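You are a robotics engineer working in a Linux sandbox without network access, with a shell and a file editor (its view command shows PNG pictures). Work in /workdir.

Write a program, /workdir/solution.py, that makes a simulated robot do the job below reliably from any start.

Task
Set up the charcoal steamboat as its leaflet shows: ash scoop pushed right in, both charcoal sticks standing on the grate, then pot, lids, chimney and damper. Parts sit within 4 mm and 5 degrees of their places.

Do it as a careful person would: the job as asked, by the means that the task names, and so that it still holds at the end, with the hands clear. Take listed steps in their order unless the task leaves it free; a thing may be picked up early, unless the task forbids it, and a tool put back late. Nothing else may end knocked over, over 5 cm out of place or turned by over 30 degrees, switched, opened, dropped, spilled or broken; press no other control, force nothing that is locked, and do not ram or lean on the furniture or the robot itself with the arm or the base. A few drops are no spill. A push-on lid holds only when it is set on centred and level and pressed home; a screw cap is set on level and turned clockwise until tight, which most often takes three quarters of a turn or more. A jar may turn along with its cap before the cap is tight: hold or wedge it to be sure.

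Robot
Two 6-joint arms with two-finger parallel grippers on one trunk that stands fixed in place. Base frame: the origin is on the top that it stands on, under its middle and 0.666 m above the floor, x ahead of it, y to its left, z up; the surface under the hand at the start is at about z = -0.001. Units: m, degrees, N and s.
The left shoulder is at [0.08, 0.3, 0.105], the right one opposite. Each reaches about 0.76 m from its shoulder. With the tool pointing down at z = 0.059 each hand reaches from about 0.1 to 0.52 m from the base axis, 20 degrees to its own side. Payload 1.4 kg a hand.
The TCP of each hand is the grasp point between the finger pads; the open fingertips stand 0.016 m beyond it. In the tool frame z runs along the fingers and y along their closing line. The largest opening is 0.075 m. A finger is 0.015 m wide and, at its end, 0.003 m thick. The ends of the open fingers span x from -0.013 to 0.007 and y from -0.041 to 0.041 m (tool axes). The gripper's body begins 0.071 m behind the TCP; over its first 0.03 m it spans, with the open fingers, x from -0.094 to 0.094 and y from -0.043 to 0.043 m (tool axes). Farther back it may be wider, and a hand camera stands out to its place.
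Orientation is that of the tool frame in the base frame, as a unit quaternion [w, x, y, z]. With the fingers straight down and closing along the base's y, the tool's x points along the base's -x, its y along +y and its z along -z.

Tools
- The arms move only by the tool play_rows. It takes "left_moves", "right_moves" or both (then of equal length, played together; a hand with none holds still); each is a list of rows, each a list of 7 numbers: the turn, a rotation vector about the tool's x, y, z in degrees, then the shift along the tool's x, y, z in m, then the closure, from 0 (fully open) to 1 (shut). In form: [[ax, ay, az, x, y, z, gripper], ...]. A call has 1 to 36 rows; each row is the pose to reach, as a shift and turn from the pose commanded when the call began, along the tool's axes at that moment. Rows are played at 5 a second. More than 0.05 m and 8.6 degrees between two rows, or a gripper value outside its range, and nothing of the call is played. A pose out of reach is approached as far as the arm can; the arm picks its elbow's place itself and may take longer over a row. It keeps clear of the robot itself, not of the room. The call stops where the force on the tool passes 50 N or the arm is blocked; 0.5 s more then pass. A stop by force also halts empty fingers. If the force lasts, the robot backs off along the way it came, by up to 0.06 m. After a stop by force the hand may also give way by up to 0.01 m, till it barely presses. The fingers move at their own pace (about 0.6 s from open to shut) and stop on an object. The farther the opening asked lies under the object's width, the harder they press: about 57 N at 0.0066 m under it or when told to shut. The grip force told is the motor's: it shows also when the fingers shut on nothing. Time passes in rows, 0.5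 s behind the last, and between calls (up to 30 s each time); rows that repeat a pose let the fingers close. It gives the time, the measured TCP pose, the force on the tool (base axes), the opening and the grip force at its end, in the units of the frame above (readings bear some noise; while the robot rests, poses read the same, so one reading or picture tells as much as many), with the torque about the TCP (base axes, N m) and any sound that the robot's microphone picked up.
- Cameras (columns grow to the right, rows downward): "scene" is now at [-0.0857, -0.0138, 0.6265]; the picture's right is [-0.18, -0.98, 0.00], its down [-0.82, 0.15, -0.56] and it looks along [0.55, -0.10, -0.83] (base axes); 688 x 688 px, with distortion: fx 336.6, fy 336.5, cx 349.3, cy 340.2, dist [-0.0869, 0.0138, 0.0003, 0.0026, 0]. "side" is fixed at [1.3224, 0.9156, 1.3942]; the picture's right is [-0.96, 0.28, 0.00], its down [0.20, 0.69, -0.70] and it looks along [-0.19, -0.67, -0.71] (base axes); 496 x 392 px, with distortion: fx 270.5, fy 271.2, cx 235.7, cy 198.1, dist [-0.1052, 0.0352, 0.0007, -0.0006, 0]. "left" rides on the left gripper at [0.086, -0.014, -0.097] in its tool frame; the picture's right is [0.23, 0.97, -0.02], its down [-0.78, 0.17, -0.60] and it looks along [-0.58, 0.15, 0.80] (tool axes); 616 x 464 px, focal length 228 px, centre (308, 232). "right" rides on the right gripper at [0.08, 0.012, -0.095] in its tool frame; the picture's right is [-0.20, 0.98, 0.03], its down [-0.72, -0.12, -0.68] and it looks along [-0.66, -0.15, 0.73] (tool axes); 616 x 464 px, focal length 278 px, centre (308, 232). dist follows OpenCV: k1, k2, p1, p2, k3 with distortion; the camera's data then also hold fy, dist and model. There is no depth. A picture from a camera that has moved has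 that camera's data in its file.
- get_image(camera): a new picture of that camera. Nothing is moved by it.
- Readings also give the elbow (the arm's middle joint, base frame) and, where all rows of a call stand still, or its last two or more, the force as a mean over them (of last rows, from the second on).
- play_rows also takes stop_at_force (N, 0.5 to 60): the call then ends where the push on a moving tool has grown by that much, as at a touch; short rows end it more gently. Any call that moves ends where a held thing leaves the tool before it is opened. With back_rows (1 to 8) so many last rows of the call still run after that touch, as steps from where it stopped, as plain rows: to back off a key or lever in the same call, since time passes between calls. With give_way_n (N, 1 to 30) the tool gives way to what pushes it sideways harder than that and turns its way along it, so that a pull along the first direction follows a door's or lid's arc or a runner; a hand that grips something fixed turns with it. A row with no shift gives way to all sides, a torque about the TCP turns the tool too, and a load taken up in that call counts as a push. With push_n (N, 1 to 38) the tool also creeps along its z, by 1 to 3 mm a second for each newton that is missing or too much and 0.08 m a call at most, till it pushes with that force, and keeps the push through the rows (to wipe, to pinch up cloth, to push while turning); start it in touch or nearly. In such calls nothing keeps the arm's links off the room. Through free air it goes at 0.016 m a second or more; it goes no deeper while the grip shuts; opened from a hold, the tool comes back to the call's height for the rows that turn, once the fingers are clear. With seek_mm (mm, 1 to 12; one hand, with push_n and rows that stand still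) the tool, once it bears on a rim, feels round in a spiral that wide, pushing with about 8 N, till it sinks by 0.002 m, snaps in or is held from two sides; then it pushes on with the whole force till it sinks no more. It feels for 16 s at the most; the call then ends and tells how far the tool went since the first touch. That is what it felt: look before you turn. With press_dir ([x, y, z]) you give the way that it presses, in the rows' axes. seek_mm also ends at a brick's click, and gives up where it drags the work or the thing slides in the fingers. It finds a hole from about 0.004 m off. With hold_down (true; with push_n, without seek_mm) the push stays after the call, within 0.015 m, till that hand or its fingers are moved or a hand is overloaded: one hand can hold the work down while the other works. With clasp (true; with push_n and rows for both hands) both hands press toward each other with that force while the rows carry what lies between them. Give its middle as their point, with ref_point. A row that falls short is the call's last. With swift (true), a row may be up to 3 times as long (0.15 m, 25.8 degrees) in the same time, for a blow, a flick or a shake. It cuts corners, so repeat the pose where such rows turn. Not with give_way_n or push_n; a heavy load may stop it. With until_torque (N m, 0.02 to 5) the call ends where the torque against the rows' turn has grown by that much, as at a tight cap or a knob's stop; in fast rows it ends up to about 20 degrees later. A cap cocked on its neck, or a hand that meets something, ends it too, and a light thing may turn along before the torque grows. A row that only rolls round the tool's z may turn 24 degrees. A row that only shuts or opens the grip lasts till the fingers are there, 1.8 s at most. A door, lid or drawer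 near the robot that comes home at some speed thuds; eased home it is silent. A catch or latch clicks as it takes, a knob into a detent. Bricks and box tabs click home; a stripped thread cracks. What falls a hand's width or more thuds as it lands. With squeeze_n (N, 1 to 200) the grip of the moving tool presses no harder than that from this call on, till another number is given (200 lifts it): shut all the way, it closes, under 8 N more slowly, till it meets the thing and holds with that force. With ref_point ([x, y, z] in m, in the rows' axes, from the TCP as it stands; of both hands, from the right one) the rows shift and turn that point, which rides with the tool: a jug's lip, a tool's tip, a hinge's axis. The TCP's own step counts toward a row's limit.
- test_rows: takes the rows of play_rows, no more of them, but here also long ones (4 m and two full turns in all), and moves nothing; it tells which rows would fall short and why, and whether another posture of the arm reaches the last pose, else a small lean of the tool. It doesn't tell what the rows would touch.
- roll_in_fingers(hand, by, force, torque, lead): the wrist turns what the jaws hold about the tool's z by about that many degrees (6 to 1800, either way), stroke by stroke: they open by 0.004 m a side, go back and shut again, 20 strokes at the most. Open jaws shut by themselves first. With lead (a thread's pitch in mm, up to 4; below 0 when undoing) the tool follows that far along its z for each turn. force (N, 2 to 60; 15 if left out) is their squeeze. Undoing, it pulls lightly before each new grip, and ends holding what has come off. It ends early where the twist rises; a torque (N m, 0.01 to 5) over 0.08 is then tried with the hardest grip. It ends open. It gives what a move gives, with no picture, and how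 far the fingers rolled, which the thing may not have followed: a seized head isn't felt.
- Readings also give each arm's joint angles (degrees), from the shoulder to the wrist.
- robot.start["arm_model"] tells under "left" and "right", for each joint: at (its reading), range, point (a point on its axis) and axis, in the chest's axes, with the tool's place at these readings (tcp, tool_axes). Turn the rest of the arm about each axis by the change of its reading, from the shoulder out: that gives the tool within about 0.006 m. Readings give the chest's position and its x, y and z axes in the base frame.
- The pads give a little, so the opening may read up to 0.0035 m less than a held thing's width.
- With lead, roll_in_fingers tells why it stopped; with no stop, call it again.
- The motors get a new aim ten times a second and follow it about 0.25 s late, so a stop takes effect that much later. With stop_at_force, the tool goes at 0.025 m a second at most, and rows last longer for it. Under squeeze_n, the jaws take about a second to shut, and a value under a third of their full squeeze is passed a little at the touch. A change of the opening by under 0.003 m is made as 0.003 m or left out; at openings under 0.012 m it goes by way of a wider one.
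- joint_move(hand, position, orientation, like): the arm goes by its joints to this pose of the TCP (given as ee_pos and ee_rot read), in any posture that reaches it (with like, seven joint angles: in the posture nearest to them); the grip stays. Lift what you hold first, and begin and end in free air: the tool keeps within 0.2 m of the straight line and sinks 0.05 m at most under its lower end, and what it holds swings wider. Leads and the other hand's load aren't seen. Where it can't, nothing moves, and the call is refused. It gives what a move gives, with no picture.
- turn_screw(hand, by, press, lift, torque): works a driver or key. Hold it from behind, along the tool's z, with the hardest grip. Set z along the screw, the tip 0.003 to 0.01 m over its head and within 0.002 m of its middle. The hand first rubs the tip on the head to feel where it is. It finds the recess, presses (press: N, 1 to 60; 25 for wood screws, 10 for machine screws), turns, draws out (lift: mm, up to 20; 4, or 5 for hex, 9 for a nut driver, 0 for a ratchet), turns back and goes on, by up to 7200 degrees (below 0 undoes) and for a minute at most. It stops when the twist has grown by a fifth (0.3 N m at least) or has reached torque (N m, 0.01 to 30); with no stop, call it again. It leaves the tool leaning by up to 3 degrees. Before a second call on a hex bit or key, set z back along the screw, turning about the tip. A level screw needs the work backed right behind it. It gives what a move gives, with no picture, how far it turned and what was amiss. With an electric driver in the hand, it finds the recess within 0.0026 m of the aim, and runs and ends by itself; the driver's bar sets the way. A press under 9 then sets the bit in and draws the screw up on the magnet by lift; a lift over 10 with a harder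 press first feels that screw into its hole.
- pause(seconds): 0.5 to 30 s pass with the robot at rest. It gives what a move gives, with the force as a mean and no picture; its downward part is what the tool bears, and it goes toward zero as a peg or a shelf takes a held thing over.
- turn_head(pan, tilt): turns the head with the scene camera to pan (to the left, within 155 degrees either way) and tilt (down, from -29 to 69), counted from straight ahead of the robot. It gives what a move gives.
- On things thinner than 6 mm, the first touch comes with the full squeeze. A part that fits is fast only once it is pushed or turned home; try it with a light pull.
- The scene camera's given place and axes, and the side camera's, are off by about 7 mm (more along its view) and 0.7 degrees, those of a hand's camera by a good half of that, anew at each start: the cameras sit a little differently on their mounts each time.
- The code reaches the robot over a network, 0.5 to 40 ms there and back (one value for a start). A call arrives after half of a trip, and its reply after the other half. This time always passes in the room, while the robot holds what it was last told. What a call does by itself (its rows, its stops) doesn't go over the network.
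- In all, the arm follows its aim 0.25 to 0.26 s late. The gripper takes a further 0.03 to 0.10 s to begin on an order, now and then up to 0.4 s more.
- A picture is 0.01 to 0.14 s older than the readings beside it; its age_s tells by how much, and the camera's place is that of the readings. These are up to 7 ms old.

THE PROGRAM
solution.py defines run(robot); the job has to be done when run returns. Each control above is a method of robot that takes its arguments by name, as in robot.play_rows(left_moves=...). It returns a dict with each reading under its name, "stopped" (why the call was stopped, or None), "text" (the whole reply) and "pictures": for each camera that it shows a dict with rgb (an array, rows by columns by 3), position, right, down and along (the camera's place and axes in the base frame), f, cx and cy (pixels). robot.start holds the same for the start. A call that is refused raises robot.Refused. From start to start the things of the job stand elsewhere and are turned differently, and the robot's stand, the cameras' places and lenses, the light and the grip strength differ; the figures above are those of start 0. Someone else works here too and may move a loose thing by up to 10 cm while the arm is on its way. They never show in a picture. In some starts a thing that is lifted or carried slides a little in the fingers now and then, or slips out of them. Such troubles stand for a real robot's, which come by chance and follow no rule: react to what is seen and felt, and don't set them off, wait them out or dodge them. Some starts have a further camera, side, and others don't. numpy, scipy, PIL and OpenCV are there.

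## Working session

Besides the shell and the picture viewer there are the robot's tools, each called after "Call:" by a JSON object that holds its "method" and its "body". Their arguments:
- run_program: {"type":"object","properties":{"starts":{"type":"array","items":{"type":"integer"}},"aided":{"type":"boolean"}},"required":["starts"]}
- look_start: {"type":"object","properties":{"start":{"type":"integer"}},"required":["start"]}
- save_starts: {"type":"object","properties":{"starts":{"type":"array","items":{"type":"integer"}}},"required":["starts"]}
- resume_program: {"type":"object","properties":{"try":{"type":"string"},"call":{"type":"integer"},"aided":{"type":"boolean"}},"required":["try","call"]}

Start 0 reads:
clock: 0.0
left_ee_pos: [0.3967, 0.2972, 0.1321]
left_ee_rot: [-0.003, -0.003, 1.0, -0.004]
left_ft_force: [-1.3, -0.2, -0.2]
left_moment: [0.0, 0.03, 0.03]
left_opening: 0.075
left_gripper_force: 0.0
left_joint angles: [0.2, 24.9, 0.0, 72.6, 82.8, 89.6, 0.5]
left_elbow: [0.191, 0.2991, 0.3449]
right_ee_pos: [0.3995, -0.2971, 0.1308]
right_ee_rot: [0.003, 0.003, 1.0, 0.003]
right_ft_force: [-1.0, 0.3, -0.6]
right_moment: [0.05, -0.01, -0.02]
right_opening: 0.075
right_gripper_force: 0.1
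right_joint angles: [0.3, 24.9, 0.0, 72.8, 82.0, 89.7, 0.5]
right_elbow: [0.1909, -0.2989, 0.3452]
chest position: [0.0, 0.0, 0.1051]
chest axes: [[1.0, 0.0, 0.0], [0.0, 1.0, 0.0], [0.0, 0.0, 1.0]]
head pan, tilt: [-10.5, 56.1]
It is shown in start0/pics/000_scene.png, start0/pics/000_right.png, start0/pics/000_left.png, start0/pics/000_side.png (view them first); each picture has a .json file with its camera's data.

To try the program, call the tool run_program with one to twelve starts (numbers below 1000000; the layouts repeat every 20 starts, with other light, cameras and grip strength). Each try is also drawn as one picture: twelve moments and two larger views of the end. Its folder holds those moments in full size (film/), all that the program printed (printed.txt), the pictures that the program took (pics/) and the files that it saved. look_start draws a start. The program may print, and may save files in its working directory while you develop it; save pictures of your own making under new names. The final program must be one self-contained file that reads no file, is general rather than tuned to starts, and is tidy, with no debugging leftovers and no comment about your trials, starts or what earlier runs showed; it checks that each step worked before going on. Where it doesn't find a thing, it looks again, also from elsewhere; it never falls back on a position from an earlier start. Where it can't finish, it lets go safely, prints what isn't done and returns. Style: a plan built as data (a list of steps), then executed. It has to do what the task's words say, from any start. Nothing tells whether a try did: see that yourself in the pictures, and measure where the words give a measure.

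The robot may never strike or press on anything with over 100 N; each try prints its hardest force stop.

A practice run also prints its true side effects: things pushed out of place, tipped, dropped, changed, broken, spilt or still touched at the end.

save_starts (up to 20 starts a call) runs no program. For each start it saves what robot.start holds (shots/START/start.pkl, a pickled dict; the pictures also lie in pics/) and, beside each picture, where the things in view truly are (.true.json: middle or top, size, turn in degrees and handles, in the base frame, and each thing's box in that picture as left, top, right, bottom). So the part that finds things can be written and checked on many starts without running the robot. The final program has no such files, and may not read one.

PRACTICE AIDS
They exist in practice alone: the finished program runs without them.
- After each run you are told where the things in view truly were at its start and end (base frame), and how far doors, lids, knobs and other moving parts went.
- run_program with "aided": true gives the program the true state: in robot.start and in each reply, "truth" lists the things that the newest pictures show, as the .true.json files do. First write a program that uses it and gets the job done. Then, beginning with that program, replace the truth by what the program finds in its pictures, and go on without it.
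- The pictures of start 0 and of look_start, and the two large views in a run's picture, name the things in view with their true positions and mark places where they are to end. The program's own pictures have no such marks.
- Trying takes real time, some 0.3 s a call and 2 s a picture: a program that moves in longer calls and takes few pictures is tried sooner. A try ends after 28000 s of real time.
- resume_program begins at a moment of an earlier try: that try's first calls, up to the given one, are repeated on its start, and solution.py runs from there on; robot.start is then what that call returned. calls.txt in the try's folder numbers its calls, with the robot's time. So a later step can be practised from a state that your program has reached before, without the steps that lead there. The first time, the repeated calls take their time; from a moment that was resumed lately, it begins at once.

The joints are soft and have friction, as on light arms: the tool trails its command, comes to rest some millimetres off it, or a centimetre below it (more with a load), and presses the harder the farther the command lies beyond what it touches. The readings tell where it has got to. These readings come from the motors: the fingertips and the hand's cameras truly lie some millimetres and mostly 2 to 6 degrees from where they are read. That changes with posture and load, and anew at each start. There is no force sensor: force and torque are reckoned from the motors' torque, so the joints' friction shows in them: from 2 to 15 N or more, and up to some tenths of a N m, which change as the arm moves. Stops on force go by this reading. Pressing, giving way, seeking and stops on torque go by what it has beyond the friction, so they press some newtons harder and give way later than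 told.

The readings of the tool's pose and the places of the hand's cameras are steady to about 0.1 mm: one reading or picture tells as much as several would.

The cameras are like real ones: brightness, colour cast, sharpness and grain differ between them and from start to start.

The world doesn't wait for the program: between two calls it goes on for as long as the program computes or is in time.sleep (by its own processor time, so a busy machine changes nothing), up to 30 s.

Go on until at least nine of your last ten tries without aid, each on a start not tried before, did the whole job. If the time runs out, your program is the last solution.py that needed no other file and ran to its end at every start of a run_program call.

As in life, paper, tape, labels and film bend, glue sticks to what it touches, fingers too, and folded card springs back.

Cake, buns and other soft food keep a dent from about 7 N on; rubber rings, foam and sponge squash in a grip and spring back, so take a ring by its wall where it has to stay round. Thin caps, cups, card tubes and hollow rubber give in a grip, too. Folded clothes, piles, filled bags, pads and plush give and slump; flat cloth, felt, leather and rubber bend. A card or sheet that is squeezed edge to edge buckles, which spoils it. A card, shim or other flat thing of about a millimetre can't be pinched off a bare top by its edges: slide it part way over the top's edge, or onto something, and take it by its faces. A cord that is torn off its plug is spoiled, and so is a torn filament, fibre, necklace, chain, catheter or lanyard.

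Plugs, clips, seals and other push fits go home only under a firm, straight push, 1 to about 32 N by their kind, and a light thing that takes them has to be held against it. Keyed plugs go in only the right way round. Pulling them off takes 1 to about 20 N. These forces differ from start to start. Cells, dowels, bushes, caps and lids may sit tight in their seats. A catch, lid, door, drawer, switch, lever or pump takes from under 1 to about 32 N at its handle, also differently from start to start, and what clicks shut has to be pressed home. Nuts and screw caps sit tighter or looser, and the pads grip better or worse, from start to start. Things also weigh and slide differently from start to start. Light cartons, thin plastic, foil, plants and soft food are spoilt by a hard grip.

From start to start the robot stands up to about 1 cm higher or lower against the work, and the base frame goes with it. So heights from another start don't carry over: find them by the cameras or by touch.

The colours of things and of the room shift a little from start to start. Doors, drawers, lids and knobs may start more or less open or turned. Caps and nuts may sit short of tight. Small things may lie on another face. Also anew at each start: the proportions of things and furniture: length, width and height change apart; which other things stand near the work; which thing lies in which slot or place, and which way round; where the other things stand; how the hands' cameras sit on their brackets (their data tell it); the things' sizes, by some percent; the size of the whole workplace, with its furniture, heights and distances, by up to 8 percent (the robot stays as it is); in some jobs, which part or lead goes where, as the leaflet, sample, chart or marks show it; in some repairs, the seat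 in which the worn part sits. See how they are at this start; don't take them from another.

```bash
cd /workdir; ls -laR . | head -50; cat start0/pics/*.json; nproc; free -g; python3 -c "import cv2, scipy, numpy; print(cv2.__version__, scipy.__version__, numpy.__version__)"; pip list 2>/dev/null
```

```text
.:
total 16
drwxr-xr-x  4 agent agent 4096 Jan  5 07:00 .
drwxr-xr-x 22 root  root  4096 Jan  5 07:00 ..
drwxr-xr-x  2 agent agent 4096 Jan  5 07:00 pics
drwxr-xr-x  3 agent agent 4096 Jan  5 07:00 start0

./pics:
total 8
drwxr-xr-x 2 agent agent 4096 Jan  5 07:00 .
drwxr-xr-x 4 agent agent 4096 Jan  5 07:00 ..

./start0:
total 12
drwxr-xr-x 3 agent agent 4096 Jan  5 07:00 .
drwxr-xr-x 4 agent agent 4096 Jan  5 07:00 ..
drwxr-xr-x 2 agent agent 4096 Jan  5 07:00 pics

./start0/pics:
total 1784
drwxr-xr-x 2 agent agent   4096 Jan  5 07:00 .
drwxr-xr-x 3 agent agent   4096 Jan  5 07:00 ..
-rw-r--r-- 1 agent agent    196 Jan  1  1970 000_left.json
-rw-r--r-- 1 agent agent 411740 Jan  1  1970 000_left.png
-rw-r--r-- 1 agent agent    200 Jan  1  1970 000_right.json
-rw-r--r-- 1 agent agent 390307 Jan  1  1970 000_right.png
-rw-r--r-- 1 agent agent    278 Jan  1  1970 000_scene.json
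-rw-r--r-- 1 agent agent 681098 Jan  1  1970 000_scene.png
-rw-r--r-- 1 agent agent    276 Jan  1  1970 000_side.json
-rw-r--r-- 1 agent agent 309165 Jan  1  1970 000_side.png
{"position": [0.3104, 0.2842, 0.2298], "right": [-0.2355, 0.9718, 0.0147], "down": [0.7867, 0.1816, 0.59], "along": [0.5707, 0.1506, -0.8073], "f": 228.2, "cx": 308.0, "cy": 232.0, "age_s": 0.025}{"position": [0.3197, -0.2858, 0.2255], "right": [0.2015, 0.9793, -0.0222], "down": [0.7153, -0.1316, 0.6862], "along": [0.669, -0.1542, -0.7271], "f": 278.1, "cx": 308.0, "cy": 232.0, "age_s": 0.037}{"position": [-0.0857, -0.0138, 0.6265], "right": [-0.1827, -0.9832, 0.0], "down": [-0.8158, 0.1516, -0.5581], "along": [0.5487, -0.102, -0.8298], "f": 336.6, "cx": 349.3, "cy": 340.2, "fy": 336.5, "dist": [-0.0869, 0.0138, 0.0003, 0.0026, 0], "model": "radial", "age_s": 0.021}{"position": [1.3224, 0.9156, 1.3942], "right": [-0.9614, 0.2751, 0.0], "down": [0.1962, 0.686, -0.7007], "along": [-0.1927, -0.6736, -0.7135], "f": 270.5, "cx": 235.7, "cy": 198.1, "fy": 271.2, "dist": [-0.1052, 0.0352, 0.0007, -0.0006, 0], "model": "radial", "age_s": 0.076}2
               total        used        free      shared  buff/cache   available
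Mem:               3           0           3           0           0           3
Swap:              0           0           0
4.12.0 1.16.1 2.3.5
```

View /workdir/start0/pics/000_scene.png

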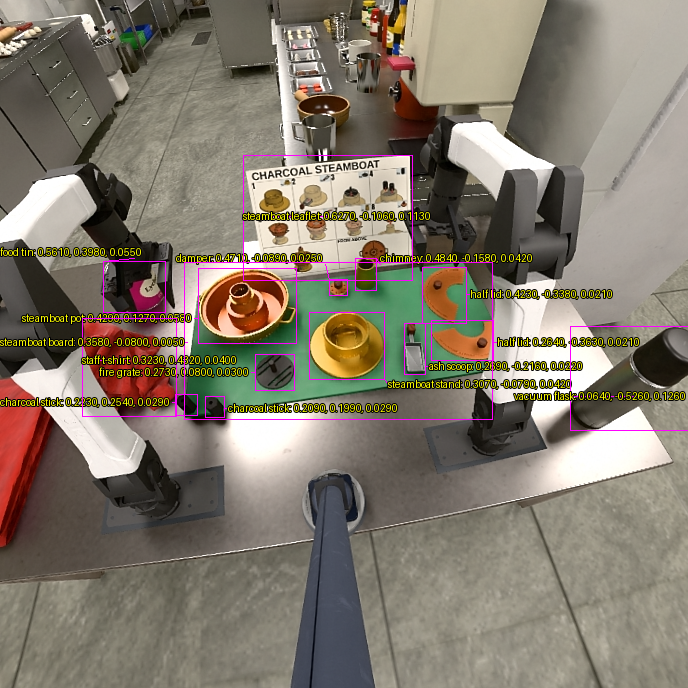

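View /workdir/start0/pics/000_right.png

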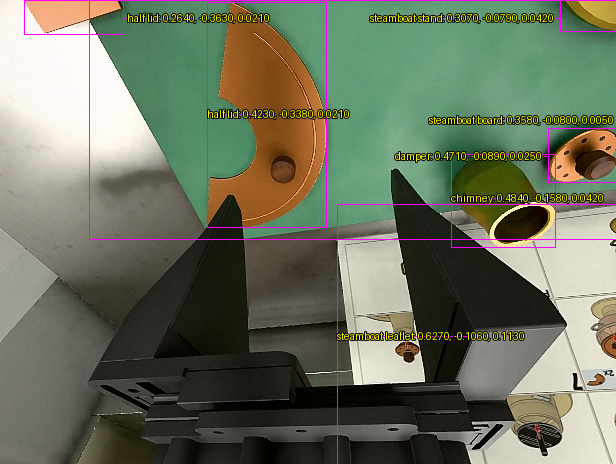

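View /workdir/start0/pics/000_left.png

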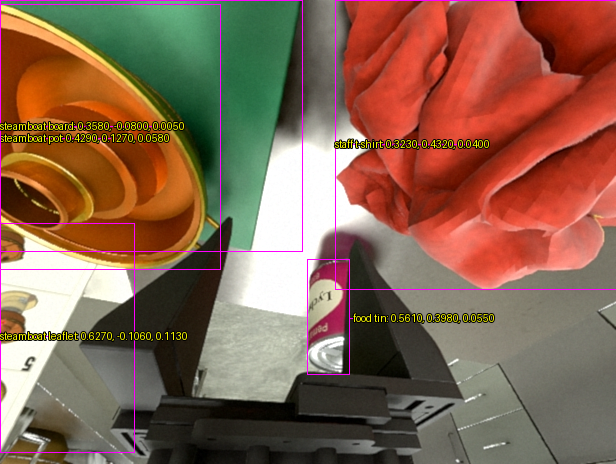

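View /workdir/start0/pics/000_side.png

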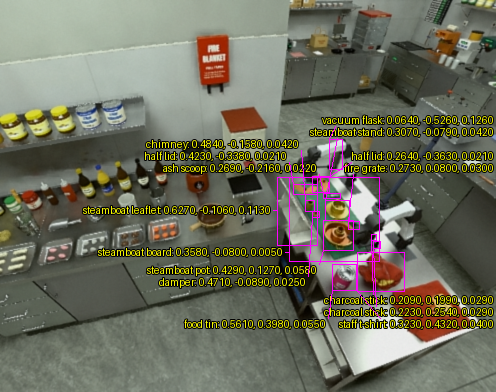

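Call:
{"method": "save_starts", "body": {"starts": [0,1,2,3,4,5,6,7,8,9,10,11,12,13,14,15,16,17,18,19]}}

```text
shots/0: start.pkl, pics/000_scene.true.json, pics/000_right.true.json, pics/000_left.true.json, pics/000_side.true.json
shots/1: start.pkl, pics/000_scene.true.json, pics/000_right.true.json, pics/000_left.true.json, pics/000_side.true.json
shots/2: start.pkl, pics/000_scene.true.json, pics/000_right.true.json, pics/000_left.true.json, pics/000_side.true.json
shots/3: start.pkl, pics/000_scene.true.json, pics/000_right.true.json, pics/000_left.true.json, pics/000_side.true.json
shots/4: start.pkl, pics/000_scene.true.json, pics/000_right.true.json, pics/000_left.true.json, pics/000_side.true.json
shots/5: start.pkl, pics/000_scene.true.json, pics/000_right.true.json, pics/000_left.true.json, pics/000_side.true.json
shots/6: start.pkl, pics/000_scene.true.json, pics/000_right.true.json, pics/000_left.true.json, pics/000_side.true.json
shots/7: start.pkl, pics/000_scene.true.json, pics/000_right.true.json, pics/000_left.true.json, pics/000_side.true.json
shots/8: start.pkl, pics/000_scene.true.json, pics/000_right.true.json, pics/000_left.true.json, pics/000_side.true.json
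shots/9: start.pkl, pics/000_scene.true.json, pics/000_right.true.json, pics/000_left.true.json, pics/000_side.true.json
shots/10: start.pkl, pics/000_scene.true.json, pics/000_right.true.json, pics/000_left.true.json, pics/000_side.true.json
shots/11: start.pkl, pics/000_scene.true.json, pics/000_right.true.json, pics/000_left.true.json, pics/000_side.true.json
shots/12: start.pkl, pics/000_scene.true.json, pics/000_right.true.json, pics/000_left.true.json, pics/000_side.true.json
shots/13: start.pkl, pics/000_scene.true.json, pics/000_right.true.json, pics/000_left.true.json, pics/000_side.true.json
shots/14: start.pkl, pics/000_scene.true.json, pics/000_right.true.json, pics/000_left.true.json, pics/000_side.true.json
shots/15: start.pkl, pics/000_scene.true.json, pics/000_right.true.json, pics/000_left.true.json, pics/000_side.true.json
shots/16: start.pkl, pics/000_scene.true.json, pics/000_right.true.json, pics/000_left.true.json, pics/000_side.true.json
shots/17: start.pkl, pics/000_scene.true.json, pics/000_right.true.json, pics/000_left.true.json, pics/000_side.true.json
shots/18: start.pkl, pics/000_scene.true.json, pics/000_right.true.json, pics/000_left.true.json, pics/000_side.true.json
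shots/19: start.pkl, pics/000_scene.true.json, pics/000_right.true.json, pics/000_left.true.json, pics/000_side.true.json
```

```bash
cd /workdir; mkdir -p v; cat > crop.py <<'E'
import sys,cv2
f=sys.argv[1]; x0,y0,x1,y1,s=map(int,sys.argv[2:7])
im=cv2.imread(f)[y0:y1,x0:x1]
cv2.imwrite(sys.argv[7] if len(sys.argv)>7 else 'v/c.png',cv2.resize(im,None,fx=s,fy=s,interpolation=cv2.INTER_CUBIC))
E
python3 crop.py shots/0/pics/000_scene.png 160 140 510 430 4 v/a.png; python3 crop.py shots/0/pics/000_scene.png 235 145 420 290 7 v/b.png
python3 - <<'E'
import json,pickle
for s in range(20):
    d=pickle.load(open(f'shots/{s}/start.pkl','rb'))
    t=json.load(open(f'shots/{s}/pics/000_scene.true.json'))
    print('==',s,d['head pan, tilt'],{c:(p['rgb'].shape[:2],p['f']) for c,p in d['pictures'].items()}, d['pictures']['scene']['position'])
    for th in t['things']:
        print('   ',th['name'],th['centre'],th.get('size'),th.get('yaw'),th.get('tilt'),th.get('foot_top_z'), {k:v for k,v in th.items() if k not in ('name','centre','size','yaw','tilt','foot_top_z','box','corners','own_corners','top_z','lies_open','neck')})
    if s>3: break
E
```

```text
== 0 [-10.5, 56.1] {'scene': ((688, 688), 336.6), 'right': ((464, 616), 278.1), 'left': ((464, 616), 228.2), 'side': ((392, 496), 270.5)} [-0.0857 -0.0138  0.6265]
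    ash scoop [0.269, -0.216, 0.022] [0.036, 0.115, 0.024] 79.0 0 [0.01, 0.034] {}
    fire grate [0.273, 0.08, 0.03] [0.081, 0.081, 0.04] -53.0 0 [0.01, 0.05] {}
    charcoal stick [0.209, 0.199, 0.029] [0.024, 0.027, 0.037] -32.0 0 [0.01, 0.047] {}
    charcoal stick [0.223, 0.254, 0.029] [0.024, 0.027, 0.037] 128.0 0 [0.01, 0.047] {}
    steamboat pot [0.429, 0.127, 0.058] [0.237, 0.195, 0.095] 64.0 0 [0.01, 0.105] {}
    half lid [0.423, -0.338, 0.021] [0.184, 0.091, 0.023] 150.0 0 [0.01, 0.033] {}
    half lid [0.264, -0.363, 0.021] [0.184, 0.091, 0.023] -88.0 0 [0.01, 0.033] {}
    chimney [0.484, -0.158, 0.042] [0.051, 0.051, 0.063] 32.0 0 [0.01, 0.073] {}
    damper [0.471, -0.089, 0.025] [0.046, 0.046, 0.03] 153.0 0 [0.01, 0.04] {}
    staff t-shirt [0.323, 0.432, 0.04] None None None None {}
    food tin [0.561, 0.398, 0.055] [0.096, 0.096, 0.11] -12.0 0 [-0.001, 0.11] {}
    steamboat board [0.358, -0.08, 0.005] [0.689, 0.32, 0.011] -91.0 0 [-0.001, 0.01] {}
    steamboat stand [0.307, -0.079, 0.042] [0.161, 0.161, 0.064] -91.0 0 [0.01, 0.074] {}
    steamboat leaflet [0.627, -0.106, 0.113] [0.383, 0.171, 0.226] -92.0 0 [-0.001, 0.226] {}
    vacuum flask [0.064, -0.526, 0.126] [0.073, 0.073, 0.254] 125.0 0 [-0.001, 0.254] {}
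== 1 [3.1, 52.1] {'scene': ((688, 688), 352.7), 'right': ((464, 616), 240.7), 'left': ((464, 616), 278.2), 'side': ((392, 496), 299.8)} [-0.0801  0.0042  0.6318]
    ash scoop [0.291, -0.119, 0.021] [0.039, 0.123, 0.028] 103.0 0 [0.007, 0.034] {}
    fire grate [0.232, 0.189, 0.03] [0.087, 0.087, 0.047] 110.0 0 [0.007, 0.054] {}
    charcoal stick [0.23, 0.264, 0.029] [0.025, 0.029, 0.043] -22.0 0 [0.007, 0.05] {}
    charcoal stick [0.218, 0.316, 0.029] [0.025, 0.029, 0.043] 147.0 0 [0.007, 0.05] {}
    steamboat pot [0.408, 0.241, 0.063] [0.254, 0.21, 0.111] -37.0 0 [0.007, 0.118] {}
    half lid [0.493, -0.329, 0.02] [0.198, 0.098, 0.027] 25.0 0 [0.007, 0.033] {}
    half lid [0.325, -0.26, 0.02] [0.198, 0.098, 0.027] 94.0 0 [0.007, 0.033] {}
    chimney [0.486, -0.205, 0.044] [0.055, 0.055, 0.074] -95.0 0 [0.007, 0.081] {}
    damper [0.46, 0.022, 0.025] [0.049, 0.049, 0.035] -178.0 0 [0.007, 0.042] {}
    staff t-shirt [0.275, 0.554, 0.04] None None None None {}
    steamboat stand [0.308, 0.01, 0.044] [0.172, 0.172, 0.075] -86.0 0 [0.007, 0.082] {}
    steamboat board [0.363, 0.014, 0.001] [0.743, 0.336, 0.013] -86.0 0 [-0.006, 0.007] {}
    steamboat leaflet [0.645, 0.024, 0.127] [0.438, 0.187, 0.266] -87.0 0 [-0.006, 0.26] {}
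== 2 [-0.5, 50.8] {'scene': ((688, 688), 366.0), 'right': ((464, 616), 249.4), 'left': ((464, 616), 260.0), 'side': ((392, 496), 316.7)} [-0.0786 -0.0008  0.6337]
    ash scoop [0.239, -0.136, 0.023] [0.038, 0.12, 0.026] -132.0 0 [0.01, 0.035] {}
    fire grate [0.27, 0.118, 0.032] [0.085, 0.085, 0.044] -5.0 0 [0.01, 0.054] {}
    charcoal stick [0.25, 0.219, 0.03] [0.025, 0.029, 0.04] 161.0 0 [0.01, 0.05] {}
    charcoal stick [0.278, 0.278, 0.03] [0.025, 0.029, 0.04] 99.0 0 [0.01, 0.05] {}
    steamboat pot [0.414, 0.183, 0.062] [0.247, 0.204, 0.103] 57.0 0 [0.01, 0.113] {}
    half lid [0.382, -0.252, 0.022] [0.192, 0.095, 0.025] 97.0 0 [0.01, 0.035] {}
    half lid [0.268, -0.3, 0.022] [0.192, 0.095, 0.025] 79.0 0 [0.01, 0.035] {}
    chimney [0.424, -0.109, 0.044] [0.053, 0.053, 0.068] 127.0 0 [0.01, 0.078] {}
    damper [0.442, -0.016, 0.026] [0.048, 0.048, 0.033] 76.0 0 [0.01, 0.043] {}
    oyster sauce bottle [0.561, 0.386, 0.124] [0.066, 0.066, 0.252] -150.0 0 [-0.002, 0.25] {}
    staff t-shirt [0.344, 0.465, 0.038] None None None None {}
    steamboat board [0.333, -0.03, 0.004] [0.64, 0.305, 0.011] -97.0 0 [-0.002, 0.01] {}
    steamboat leaflet [0.584, -0.059, 0.125] [0.359, 0.175, 0.253] -97.0 0 [-0.002, 0.251] {}
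    steamboat stand [0.284, -0.024, 0.045] [0.168, 0.168, 0.069] -97.0 0 [0.01, 0.079] {}
== 3 [13.8, 50.6] {'scene': ((688, 688), 393.9), 'right': ((464, 616), 243.1), 'left': ((464, 616), 230.8), 'side': ((392, 496), 272.5)} [-0.0807  0.0194  0.634 ]
    ash scoop [0.244, 0.002, 0.02] [0.037, 0.115, 0.027] 88.0 0 [0.007, 0.034] {}
    fire grate [0.236, 0.297, 0.03] [0.082, 0.082, 0.046] 41.0 0 [0.007, 0.053] {}
    charcoal stick [0.192, 0.357, 0.028] [0.024, 0.027, 0.042] 27.0 0 [0.007, 0.049] {}
    charcoal stick [0.202, 0.409, 0.028] [0.024, 0.027, 0.042] -78.0 0 [0.007, 0.049] {}
    steamboat pot [0.402, 0.319, 0.061] [0.238, 0.196, 0.108] -113.0 0 [0.007, 0.115] {}
    half lid [0.391, -0.109, 0.02] [0.185, 0.092, 0.026] 102.0 0 [0.007, 0.033] {}
    half lid [0.283, -0.126, 0.02] [0.185, 0.092, 0.026] 87.0 0 [0.007, 0.033] {}
    chimney [0.442, 0.03, 0.043] [0.051, 0.051, 0.071] 127.0 0 [0.007, 0.078] {}
    damper [0.428, 0.109, 0.024] [0.046, 0.046, 0.034] -103.0 0 [0.007, 0.041] {}
    steamboat board [0.334, 0.123, 0.001] [0.676, 0.328, 0.012] -92.0 0 [-0.005, 0.007] {}
    steamboat stand [0.281, 0.125, 0.043] [0.161, 0.161, 0.072] -92.0 0 [0.007, 0.079] {}
    steamboat leaflet [0.608, 0.119, 0.118] [0.376, 0.175, 0.246] -92.0 0 [-0.005, 0.242] {}
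    staff t-shirt [0.3, 0.64, 0.038] None None None None {}
== 4 [-1.2, 61.0] {'scene': ((688, 688), 307.0), 'right': ((464, 616), 238.8), 'left': ((464, 616), 248.7), 'side': ((392, 496), 230.1)} [-0.0905 -0.0014  0.6202]
    ash scoop [0.26, -0.166, 0.015] [0.035, 0.111, 0.025] -90.0 0 [0.002, 0.028] {}
    fire grate [0.245, 0.082, 0.024] [0.079, 0.079, 0.043] -12.0 0 [0.002, 0.046] {}
    charcoal stick [0.129, 0.219, 0.003] [0.023, 0.026, 0.04] 86.0 90 [-0.014, 0.021] {}
    charcoal stick [0.23, 0.206, 0.022] [0.023, 0.026, 0.04] 100.0 0 [0.002, 0.042] {}
    steamboat pot [0.373, 0.162, 0.053] [0.229, 0.189, 0.102] 126.0 0 [0.002, 0.104] {}
    half lid [0.391, -0.294, 0.015] [0.178, 0.088, 0.024] 88.0 0 [0.002, 0.027] {}
    half lid [0.28, -0.292, 0.015] [0.178, 0.088, 0.024] -89.0 0 [0.002, 0.027] {}
    chimney [0.458, -0.131, 0.036] [0.049, 0.049, 0.068] 167.0 0 [0.002, 0.07] {}
    damper [0.418, -0.069, 0.019] [0.044, 0.044, 0.032] 62.0 0 [0.002, 0.035] {}
    staff t-shirt [0.275, 0.439, 0.031] None None None None {}
    light soy bottle [0.591, -0.425, 0.112] [0.067, 0.067, 0.241] 108.0 0 [-0.008, 0.233] {}
    steamboat board [0.328, -0.054, -0.003] [0.649, 0.302, 0.01] -89.0 0 [-0.008, 0.002] {}
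    steamboat stand [0.279, -0.055, 0.037] [0.155, 0.155, 0.069] -89.0 0 [0.002, 0.071] {}
    steamboat leaflet [0.586, -0.068, 0.106] [0.384, 0.168, 0.229] -89.0 0 [-0.008, 0.221] {}
```

View /workdir/v/a.png

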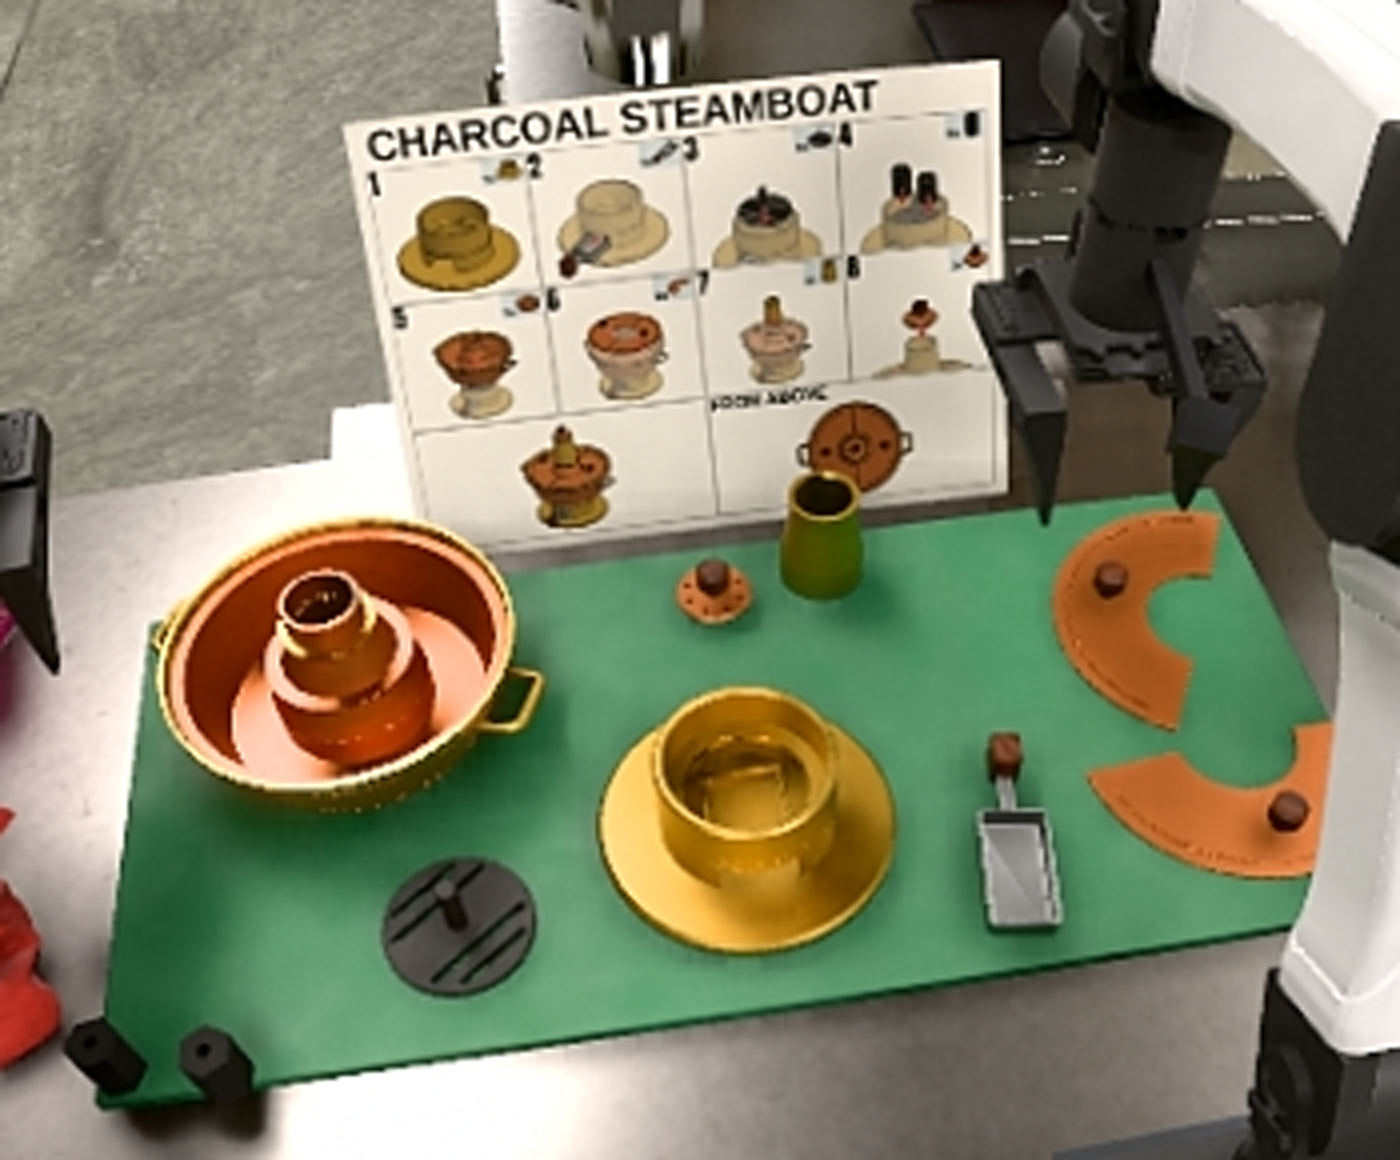

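View /workdir/v/b.png

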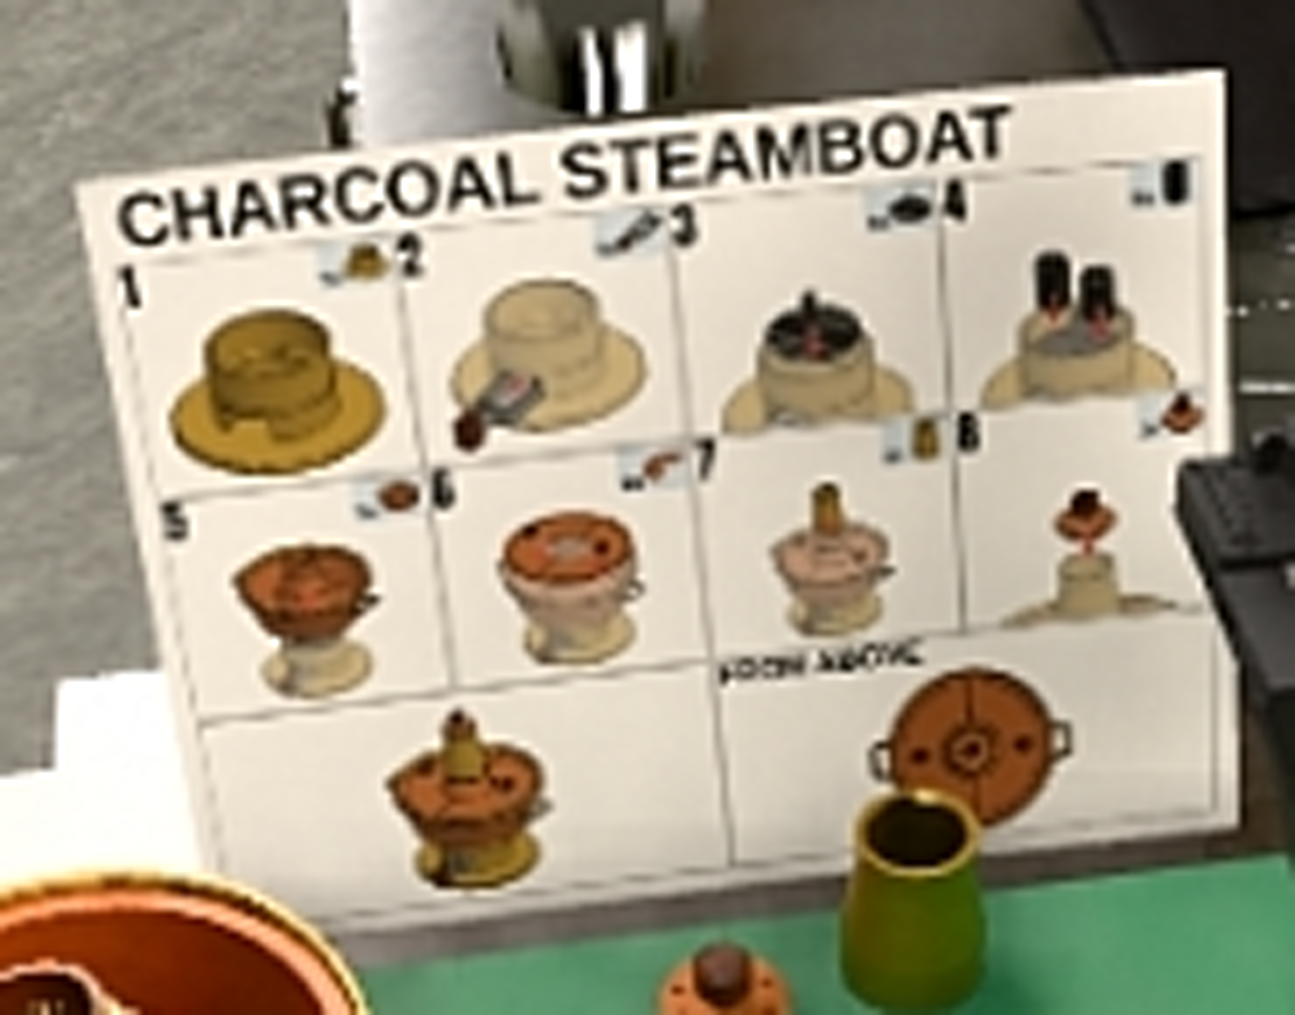

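```bash
cd /workdir; python3 - <<'E'
import json,pickle,cv2,numpy as np
names=['steamboat stand','ash scoop','fire grate','charcoal stick','steamboat pot','half lid','chimney','damper','steamboat board','steamboat leaflet']
ims=[]
for s in range(20):
    d=pickle.load(open(f'shots/{s}/start.pkl','rb'))
    t=json.load(open(f'shots/{s}/pics/000_scene.true.json'))
    print('==',s,{c:(p['f']) for c,p in d['pictures'].items()})
    o=''
    for n in names:
      for th in t['things']:
        if th['name']==n:
            o+=f"{n.split()[-1]}({th['centre'][0]:.2f},{th['centre'][1]:.2f},{th['yaw']:.0f}{' T%d'%th['tilt'] if th['tilt'] else ''}) "
            if n=='steamboat stand': o+=str(th['size'][1:])+str(th['foot_top_z'][0])+' '
    print(o, [th['name'] for th in t['things'] if th['name'] not in names])
    b=[th['box'] for th in t['things'] if th['name']=='steamboat board'][0]
    cx=(b[0]+b[2])//2; cy=(b[1]+b[3])//2-25; w=int((b[2]-b[0])*0.6); h=int(w*0.75)
    im=cv2.imread(f'shots/{s}/pics/000_scene.png')[cy-h:cy+h,max(0,cx-w):cx+w]
    im=cv2.resize(im,(640,480),interpolation=cv2.INTER_CUBIC); cv2.putText(im,str(s),(5,30),0,1,(0,0,255),2)
    ims.append(im)
for k in range(0,18,6):
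    cv2.imwrite(f'v/m{k//6}.png',np.vstack([np.hstack(ims[k+i:k+i+3]) for i in (0,3)]))
cv2.imwrite('v/m3.png',np.hstack(ims[18:]))
E
```

```text
== 0 {'scene': 336.6, 'right': 278.1, 'left': 228.2, 'side': 270.5}
stand(0.31,-0.08,-91) [0.161, 0.064]0.01 scoop(0.27,-0.22,79) grate(0.27,0.08,-53) stick(0.21,0.20,-32) stick(0.22,0.25,128) pot(0.43,0.13,64) lid(0.42,-0.34,150) lid(0.26,-0.36,-88) chimney(0.48,-0.16,32) damper(0.47,-0.09,153) board(0.36,-0.08,-91) leaflet(0.63,-0.11,-92)  ['staff t-shirt', 'food tin', 'vacuum flask']
== 1 {'scene': 352.7, 'right': 240.7, 'left': 278.2, 'side': 299.8}
stand(0.31,0.01,-86) [0.172, 0.075]0.007 scoop(0.29,-0.12,103) grate(0.23,0.19,110) stick(0.23,0.26,-22) stick(0.22,0.32,147) pot(0.41,0.24,-37) lid(0.49,-0.33,25) lid(0.33,-0.26,94) chimney(0.49,-0.20,-95) damper(0.46,0.02,-178) board(0.36,0.01,-86) leaflet(0.65,0.02,-87)  ['staff t-shirt']
== 2 {'scene': 366.0, 'right': 249.4, 'left': 260.0, 'side': 316.7}
stand(0.28,-0.02,-97) [0.168, 0.069]0.01 scoop(0.24,-0.14,-132) grate(0.27,0.12,-5) stick(0.25,0.22,161) stick(0.28,0.28,99) pot(0.41,0.18,57) lid(0.38,-0.25,97) lid(0.27,-0.30,79) chimney(0.42,-0.11,127) damper(0.44,-0.02,76) board(0.33,-0.03,-97) leaflet(0.58,-0.06,-97)  ['oyster sauce bottle', 'staff t-shirt']
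== 3 {'scene': 393.9, 'right': 243.1, 'left': 230.8, 'side': 272.5}
stand(0.28,0.12,-92) [0.161, 0.072]0.007 scoop(0.24,0.00,88) grate(0.24,0.30,41) stick(0.19,0.36,27) stick(0.20,0.41,-78) pot(0.40,0.32,-113) lid(0.39,-0.11,102) lid(0.28,-0.13,87) chimney(0.44,0.03,127) damper(0.43,0.11,-103) board(0.33,0.12,-92) leaflet(0.61,0.12,-92)  ['staff t-shirt']
== 4 {'scene': 307.0, 'right': 238.8, 'left': 248.7, 'side': 230.1}
stand(0.28,-0.06,-89) [0.155, 0.069]0.002 scoop(0.26,-0.17,-90) grate(0.24,0.08,-12) stick(0.13,0.22,86 T90) stick(0.23,0.21,100) pot(0.37,0.16,126) lid(0.39,-0.29,88) lid(0.28,-0.29,-89) chimney(0.46,-0.13,167) damper(0.42,-0.07,62) board(0.33,-0.05,-89) leaflet(0.59,-0.07,-89)  ['staff t-shirt', 'light soy bottle']
== 5 {'scene': 308.4, 'right': 226.8, 'left': 259.3, 'side': 273.1}
stand(0.34,0.03,-87) [0.176, 0.085]0.006 scoop(0.34,-0.10,87) grate(0.29,0.21,22) stick(0.26,0.35,60) stick(0.15,0.39,-5) pot(0.45,0.28,91) lid(0.48,-0.23,-78) lid(0.35,-0.26,140) chimney(0.52,-0.04,-5) damper(0.48,0.05,61) board(0.39,0.03,-87) leaflet(0.69,0.05,-87)  ['staff t-shirt']
== 6 {'scene': 484.3, 'right': 264.3, 'left': 248.2, 'side': 494.0}
stand(0.28,-0.05,-85) [0.165, 0.075]0.01 scoop(0.26,-0.17,95) grate(0.21,0.11,-115) stick(0.12,0.19,94 T90) stick(0.17,0.24,-175) pot(0.38,0.17,-97) lid(0.42,-0.27,101) lid(0.30,-0.28,-83) chimney(0.42,-0.13,173) damper(0.43,-0.03,-132) board(0.32,-0.04,-85) leaflet(0.58,-0.02,-85)  ['staff t-shirt', 'light soy bottle', 'press spindle', 'spacer sleeve']
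== 7 {'scene': 476.4, 'right': 257.2, 'left': 264.4, 'side': 503.9}
stand(0.30,0.10,-128) [0.162, 0.063]0.006 scoop(0.21,0.03,50) grate(0.37,0.24,-131) stick(0.33,0.35,115) stick(0.43,0.39,161) pot(0.53,0.21,-144) lid(0.23,-0.20,-33) lid(0.11,-0.12,62) chimney(0.36,-0.10,96) damper(0.45,0.06,133) board(0.34,0.07,-128) leaflet(0.54,-0.09,-128)  ['oyster sauce bottle', 'staff t-shirt']
== 8 {'scene': 380.4, 'right': 226.5, 'left': 233.6, 'side': 266.1}
stand(0.34,0.07,-85) [0.174, 0.077]0.009 scoop(0.33,-0.10,81) grate(0.29,0.25,-123) stick(0.24,0.31,119) stick(0.25,0.38,-86) pot(0.43,0.33,-72) lid(0.55,-0.25,-66) lid(0.38,-0.28,-94) chimney(0.47,-0.11,-122) damper(0.55,0.05,-137) board(0.40,0.07,-85) leaflet(0.69,0.10,-85)  ['staff t-shirt', 'oyster sauce bottle']
== 9 {'scene': 357.3, 'right': 229.2, 'left': 250.8, 'side': 277.5}
stand(0.33,-0.11,-84) [0.182, 0.079]0.011 scoop(0.29,-0.25,103) grate(0.25,0.07,174) stick(0.18,0.20,-8) stick(0.13,0.24,-99 T90) pot(0.42,0.12,-106) lid(0.51,-0.40,112) lid(0.35,-0.36,-95) chimney(0.49,-0.16,115) damper(0.52,-0.06,1) board(0.38,-0.10,-84) leaflet(0.66,-0.07,-84)  ['staff t-shirt', 'light soy bottle', 'food tin', 'oyster sauce bottle']
== 10 {'scene': 412.2, 'right': 268.6, 'left': 271.7, 'side': 261.7}
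stand(0.33,-0.07,-88) [0.172, 0.075]0.01 scoop(0.30,-0.18,-107) grate(0.28,0.09,-103) stick(0.18,0.18,-129) stick(0.22,0.27,-15) pot(0.44,0.19,43) lid(0.50,-0.34,112) lid(0.33,-0.41,-114) chimney(0.52,-0.16,-138) damper(0.51,-0.07,90) board(0.39,-0.06,-88) leaflet(0.67,-0.05,-88)  ['staff t-shirt']
== 11 {'scene': 327.3, 'right': 225.0, 'left': 268.0, 'side': 267.0}
stand(0.27,0.00,-95) [0.176, 0.09]0.003 scoop(0.23,-0.14,102) grate(0.21,0.18,-36) stick(0.27,0.35,171) stick(0.15,0.42,-130 T90) pot(0.38,0.23,50) lid(0.38,-0.31,72) lid(0.24,-0.29,37) chimney(0.45,-0.10,84) damper(0.43,-0.02,33) board(0.32,-0.00,-95) leaflet(0.60,-0.03,-95)  ['staff t-shirt', 'rice wine bottle']
== 12 {'scene': 303.1, 'right': 272.7, 'left': 226.4, 'side': 295.9}
stand(0.30,-0.07,-94) [0.16, 0.074]0.01 scoop(0.28,-0.19,77) grate(0.27,0.10,-112) stick(0.17,0.20,94 T90) stick(0.25,0.24,107) pot(0.42,0.15,-35) lid(0.41,-0.33,-105) lid(0.26,-0.33,61) chimney(0.45,-0.21,34) damper(0.47,-0.09,63) board(0.36,-0.08,-94) leaflet(0.62,-0.10,-94)  ['staff t-shirt', 'carton', 'light soy bottle', 'peanuts jar']
== 13 {'scene': 386.5, 'right': 271.7, 'left': 257.9, 'side': 284.8}
stand(0.27,-0.07,-95) [0.156, 0.065]0.004 scoop(0.22,-0.19,83) grate(0.24,0.09,-50) stick(0.13,0.15,33) stick(0.23,0.19,144) pot(0.39,0.15,175) lid(0.34,-0.33,-94) lid(0.23,-0.30,-107) chimney(0.42,-0.13,67) damper(0.44,-0.07,53) board(0.32,-0.08,-95) leaflet(0.58,-0.11,-94)  ['staff t-shirt']
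== 14 {'scene': 300.7, 'right': 219.8, 'left': 274.9, 'side': 349.6}
stand(0.28,-0.10,-88) [0.157, 0.075]0.005 scoop(0.25,-0.24,68) grate(0.25,0.05,-35) stick(0.19,0.17,-28) stick(0.19,0.23,79) pot(0.38,0.14,58) lid(0.43,-0.34,92) lid(0.28,-0.37,85) chimney(0.42,-0.20,169) damper(0.43,-0.09,111) board(0.33,-0.10,-88) leaflet(0.59,-0.09,-88)  ['black vinegar bottle', 'staff t-shirt', 'light soy bottle']
== 15 {'scene': 401.2, 'right': 262.5, 'left': 234.3, 'side': 261.2}
stand(0.35,0.04,-89) [0.184, 0.074]0.011 scoop(0.32,-0.09,-98) grate(0.30,0.21,-168) stick(0.30,0.30,-53) stick(0.19,0.35,129) pot(0.45,0.30,82) lid(0.53,-0.28,111) lid(0.31,-0.26,-71) chimney(0.54,-0.03,176) damper(0.50,0.09,46) board(0.41,0.04,-89) leaflet(0.70,0.04,-89)  ['vacuum flask', 'rice wine bottle', 'staff t-shirt']
== 16 {'scene': 374.8, 'right': 276.0, 'left': 276.7, 'side': 265.8}
stand(0.29,-0.14,-85) [0.153, 0.064]0.003 scoop(0.27,-0.26,101) grate(0.23,-0.01,-120) stick(0.20,0.09,85) stick(0.09,0.10,126) pot(0.35,0.06,121) lid(0.42,-0.40,-96) lid(0.31,-0.38,95) chimney(0.45,-0.27,178) damper(0.46,-0.07,-87) board(0.34,-0.13,-85) leaflet(0.59,-0.11,-85)  ['staff t-shirt', 'light soy bottle', 'noodle press leaflet', 'jug']
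== 17 {'scene': 339.3, 'right': 256.8, 'left': 219.9, 'side': 392.4}
stand(0.31,-0.04,-94) [0.18, 0.072]0.005 scoop(0.28,-0.17,80) grate(0.27,0.11,-70) stick(0.17,0.21,-63 T90) stick(0.22,0.30,95) pot(0.44,0.19,-67) lid(0.43,-0.34,-62) lid(0.29,-0.33,87) chimney(0.47,-0.13,-131) damper(0.49,-0.03,-55) board(0.37,-0.04,-94) leaflet(0.65,-0.07,-93)  ['staff t-shirt', 'peanuts jar']
== 18 {'scene': 502.7, 'right': 245.3, 'left': 231.4, 'side': 494.0}
stand(0.28,-0.01,-87) [0.154, 0.065]0.008 scoop(0.27,-0.13,90) grate(0.23,0.14,103) stick(0.12,0.25,92 T90) stick(0.21,0.30,24) pot(0.38,0.20,-47) lid(0.42,-0.23,108) lid(0.30,-0.25,93) chimney(0.43,-0.08,-166) damper(0.43,0.02,-167) board(0.33,-0.01,-87) leaflet(0.58,0.01,-87)  ['staff t-shirt', 'bean paste jar']
== 19 {'scene': 360.3, 'right': 240.6, 'left': 229.1, 'side': 319.3}
stand(0.31,-0.04,-84) [0.171, 0.065]0.002 scoop(0.31,-0.17,90) grate(0.25,0.11,95) stick(0.24,0.18,100) stick(0.07,0.16,-30) pot(0.40,0.18,94) lid(0.45,-0.27,-95) lid(0.30,-0.30,-112) chimney(0.47,-0.14,-122) damper(0.45,0.00,116) board(0.36,-0.03,-84) leaflet(0.63,-0.03,-84)  ['staff t-shirt', 'spray bottle']
```

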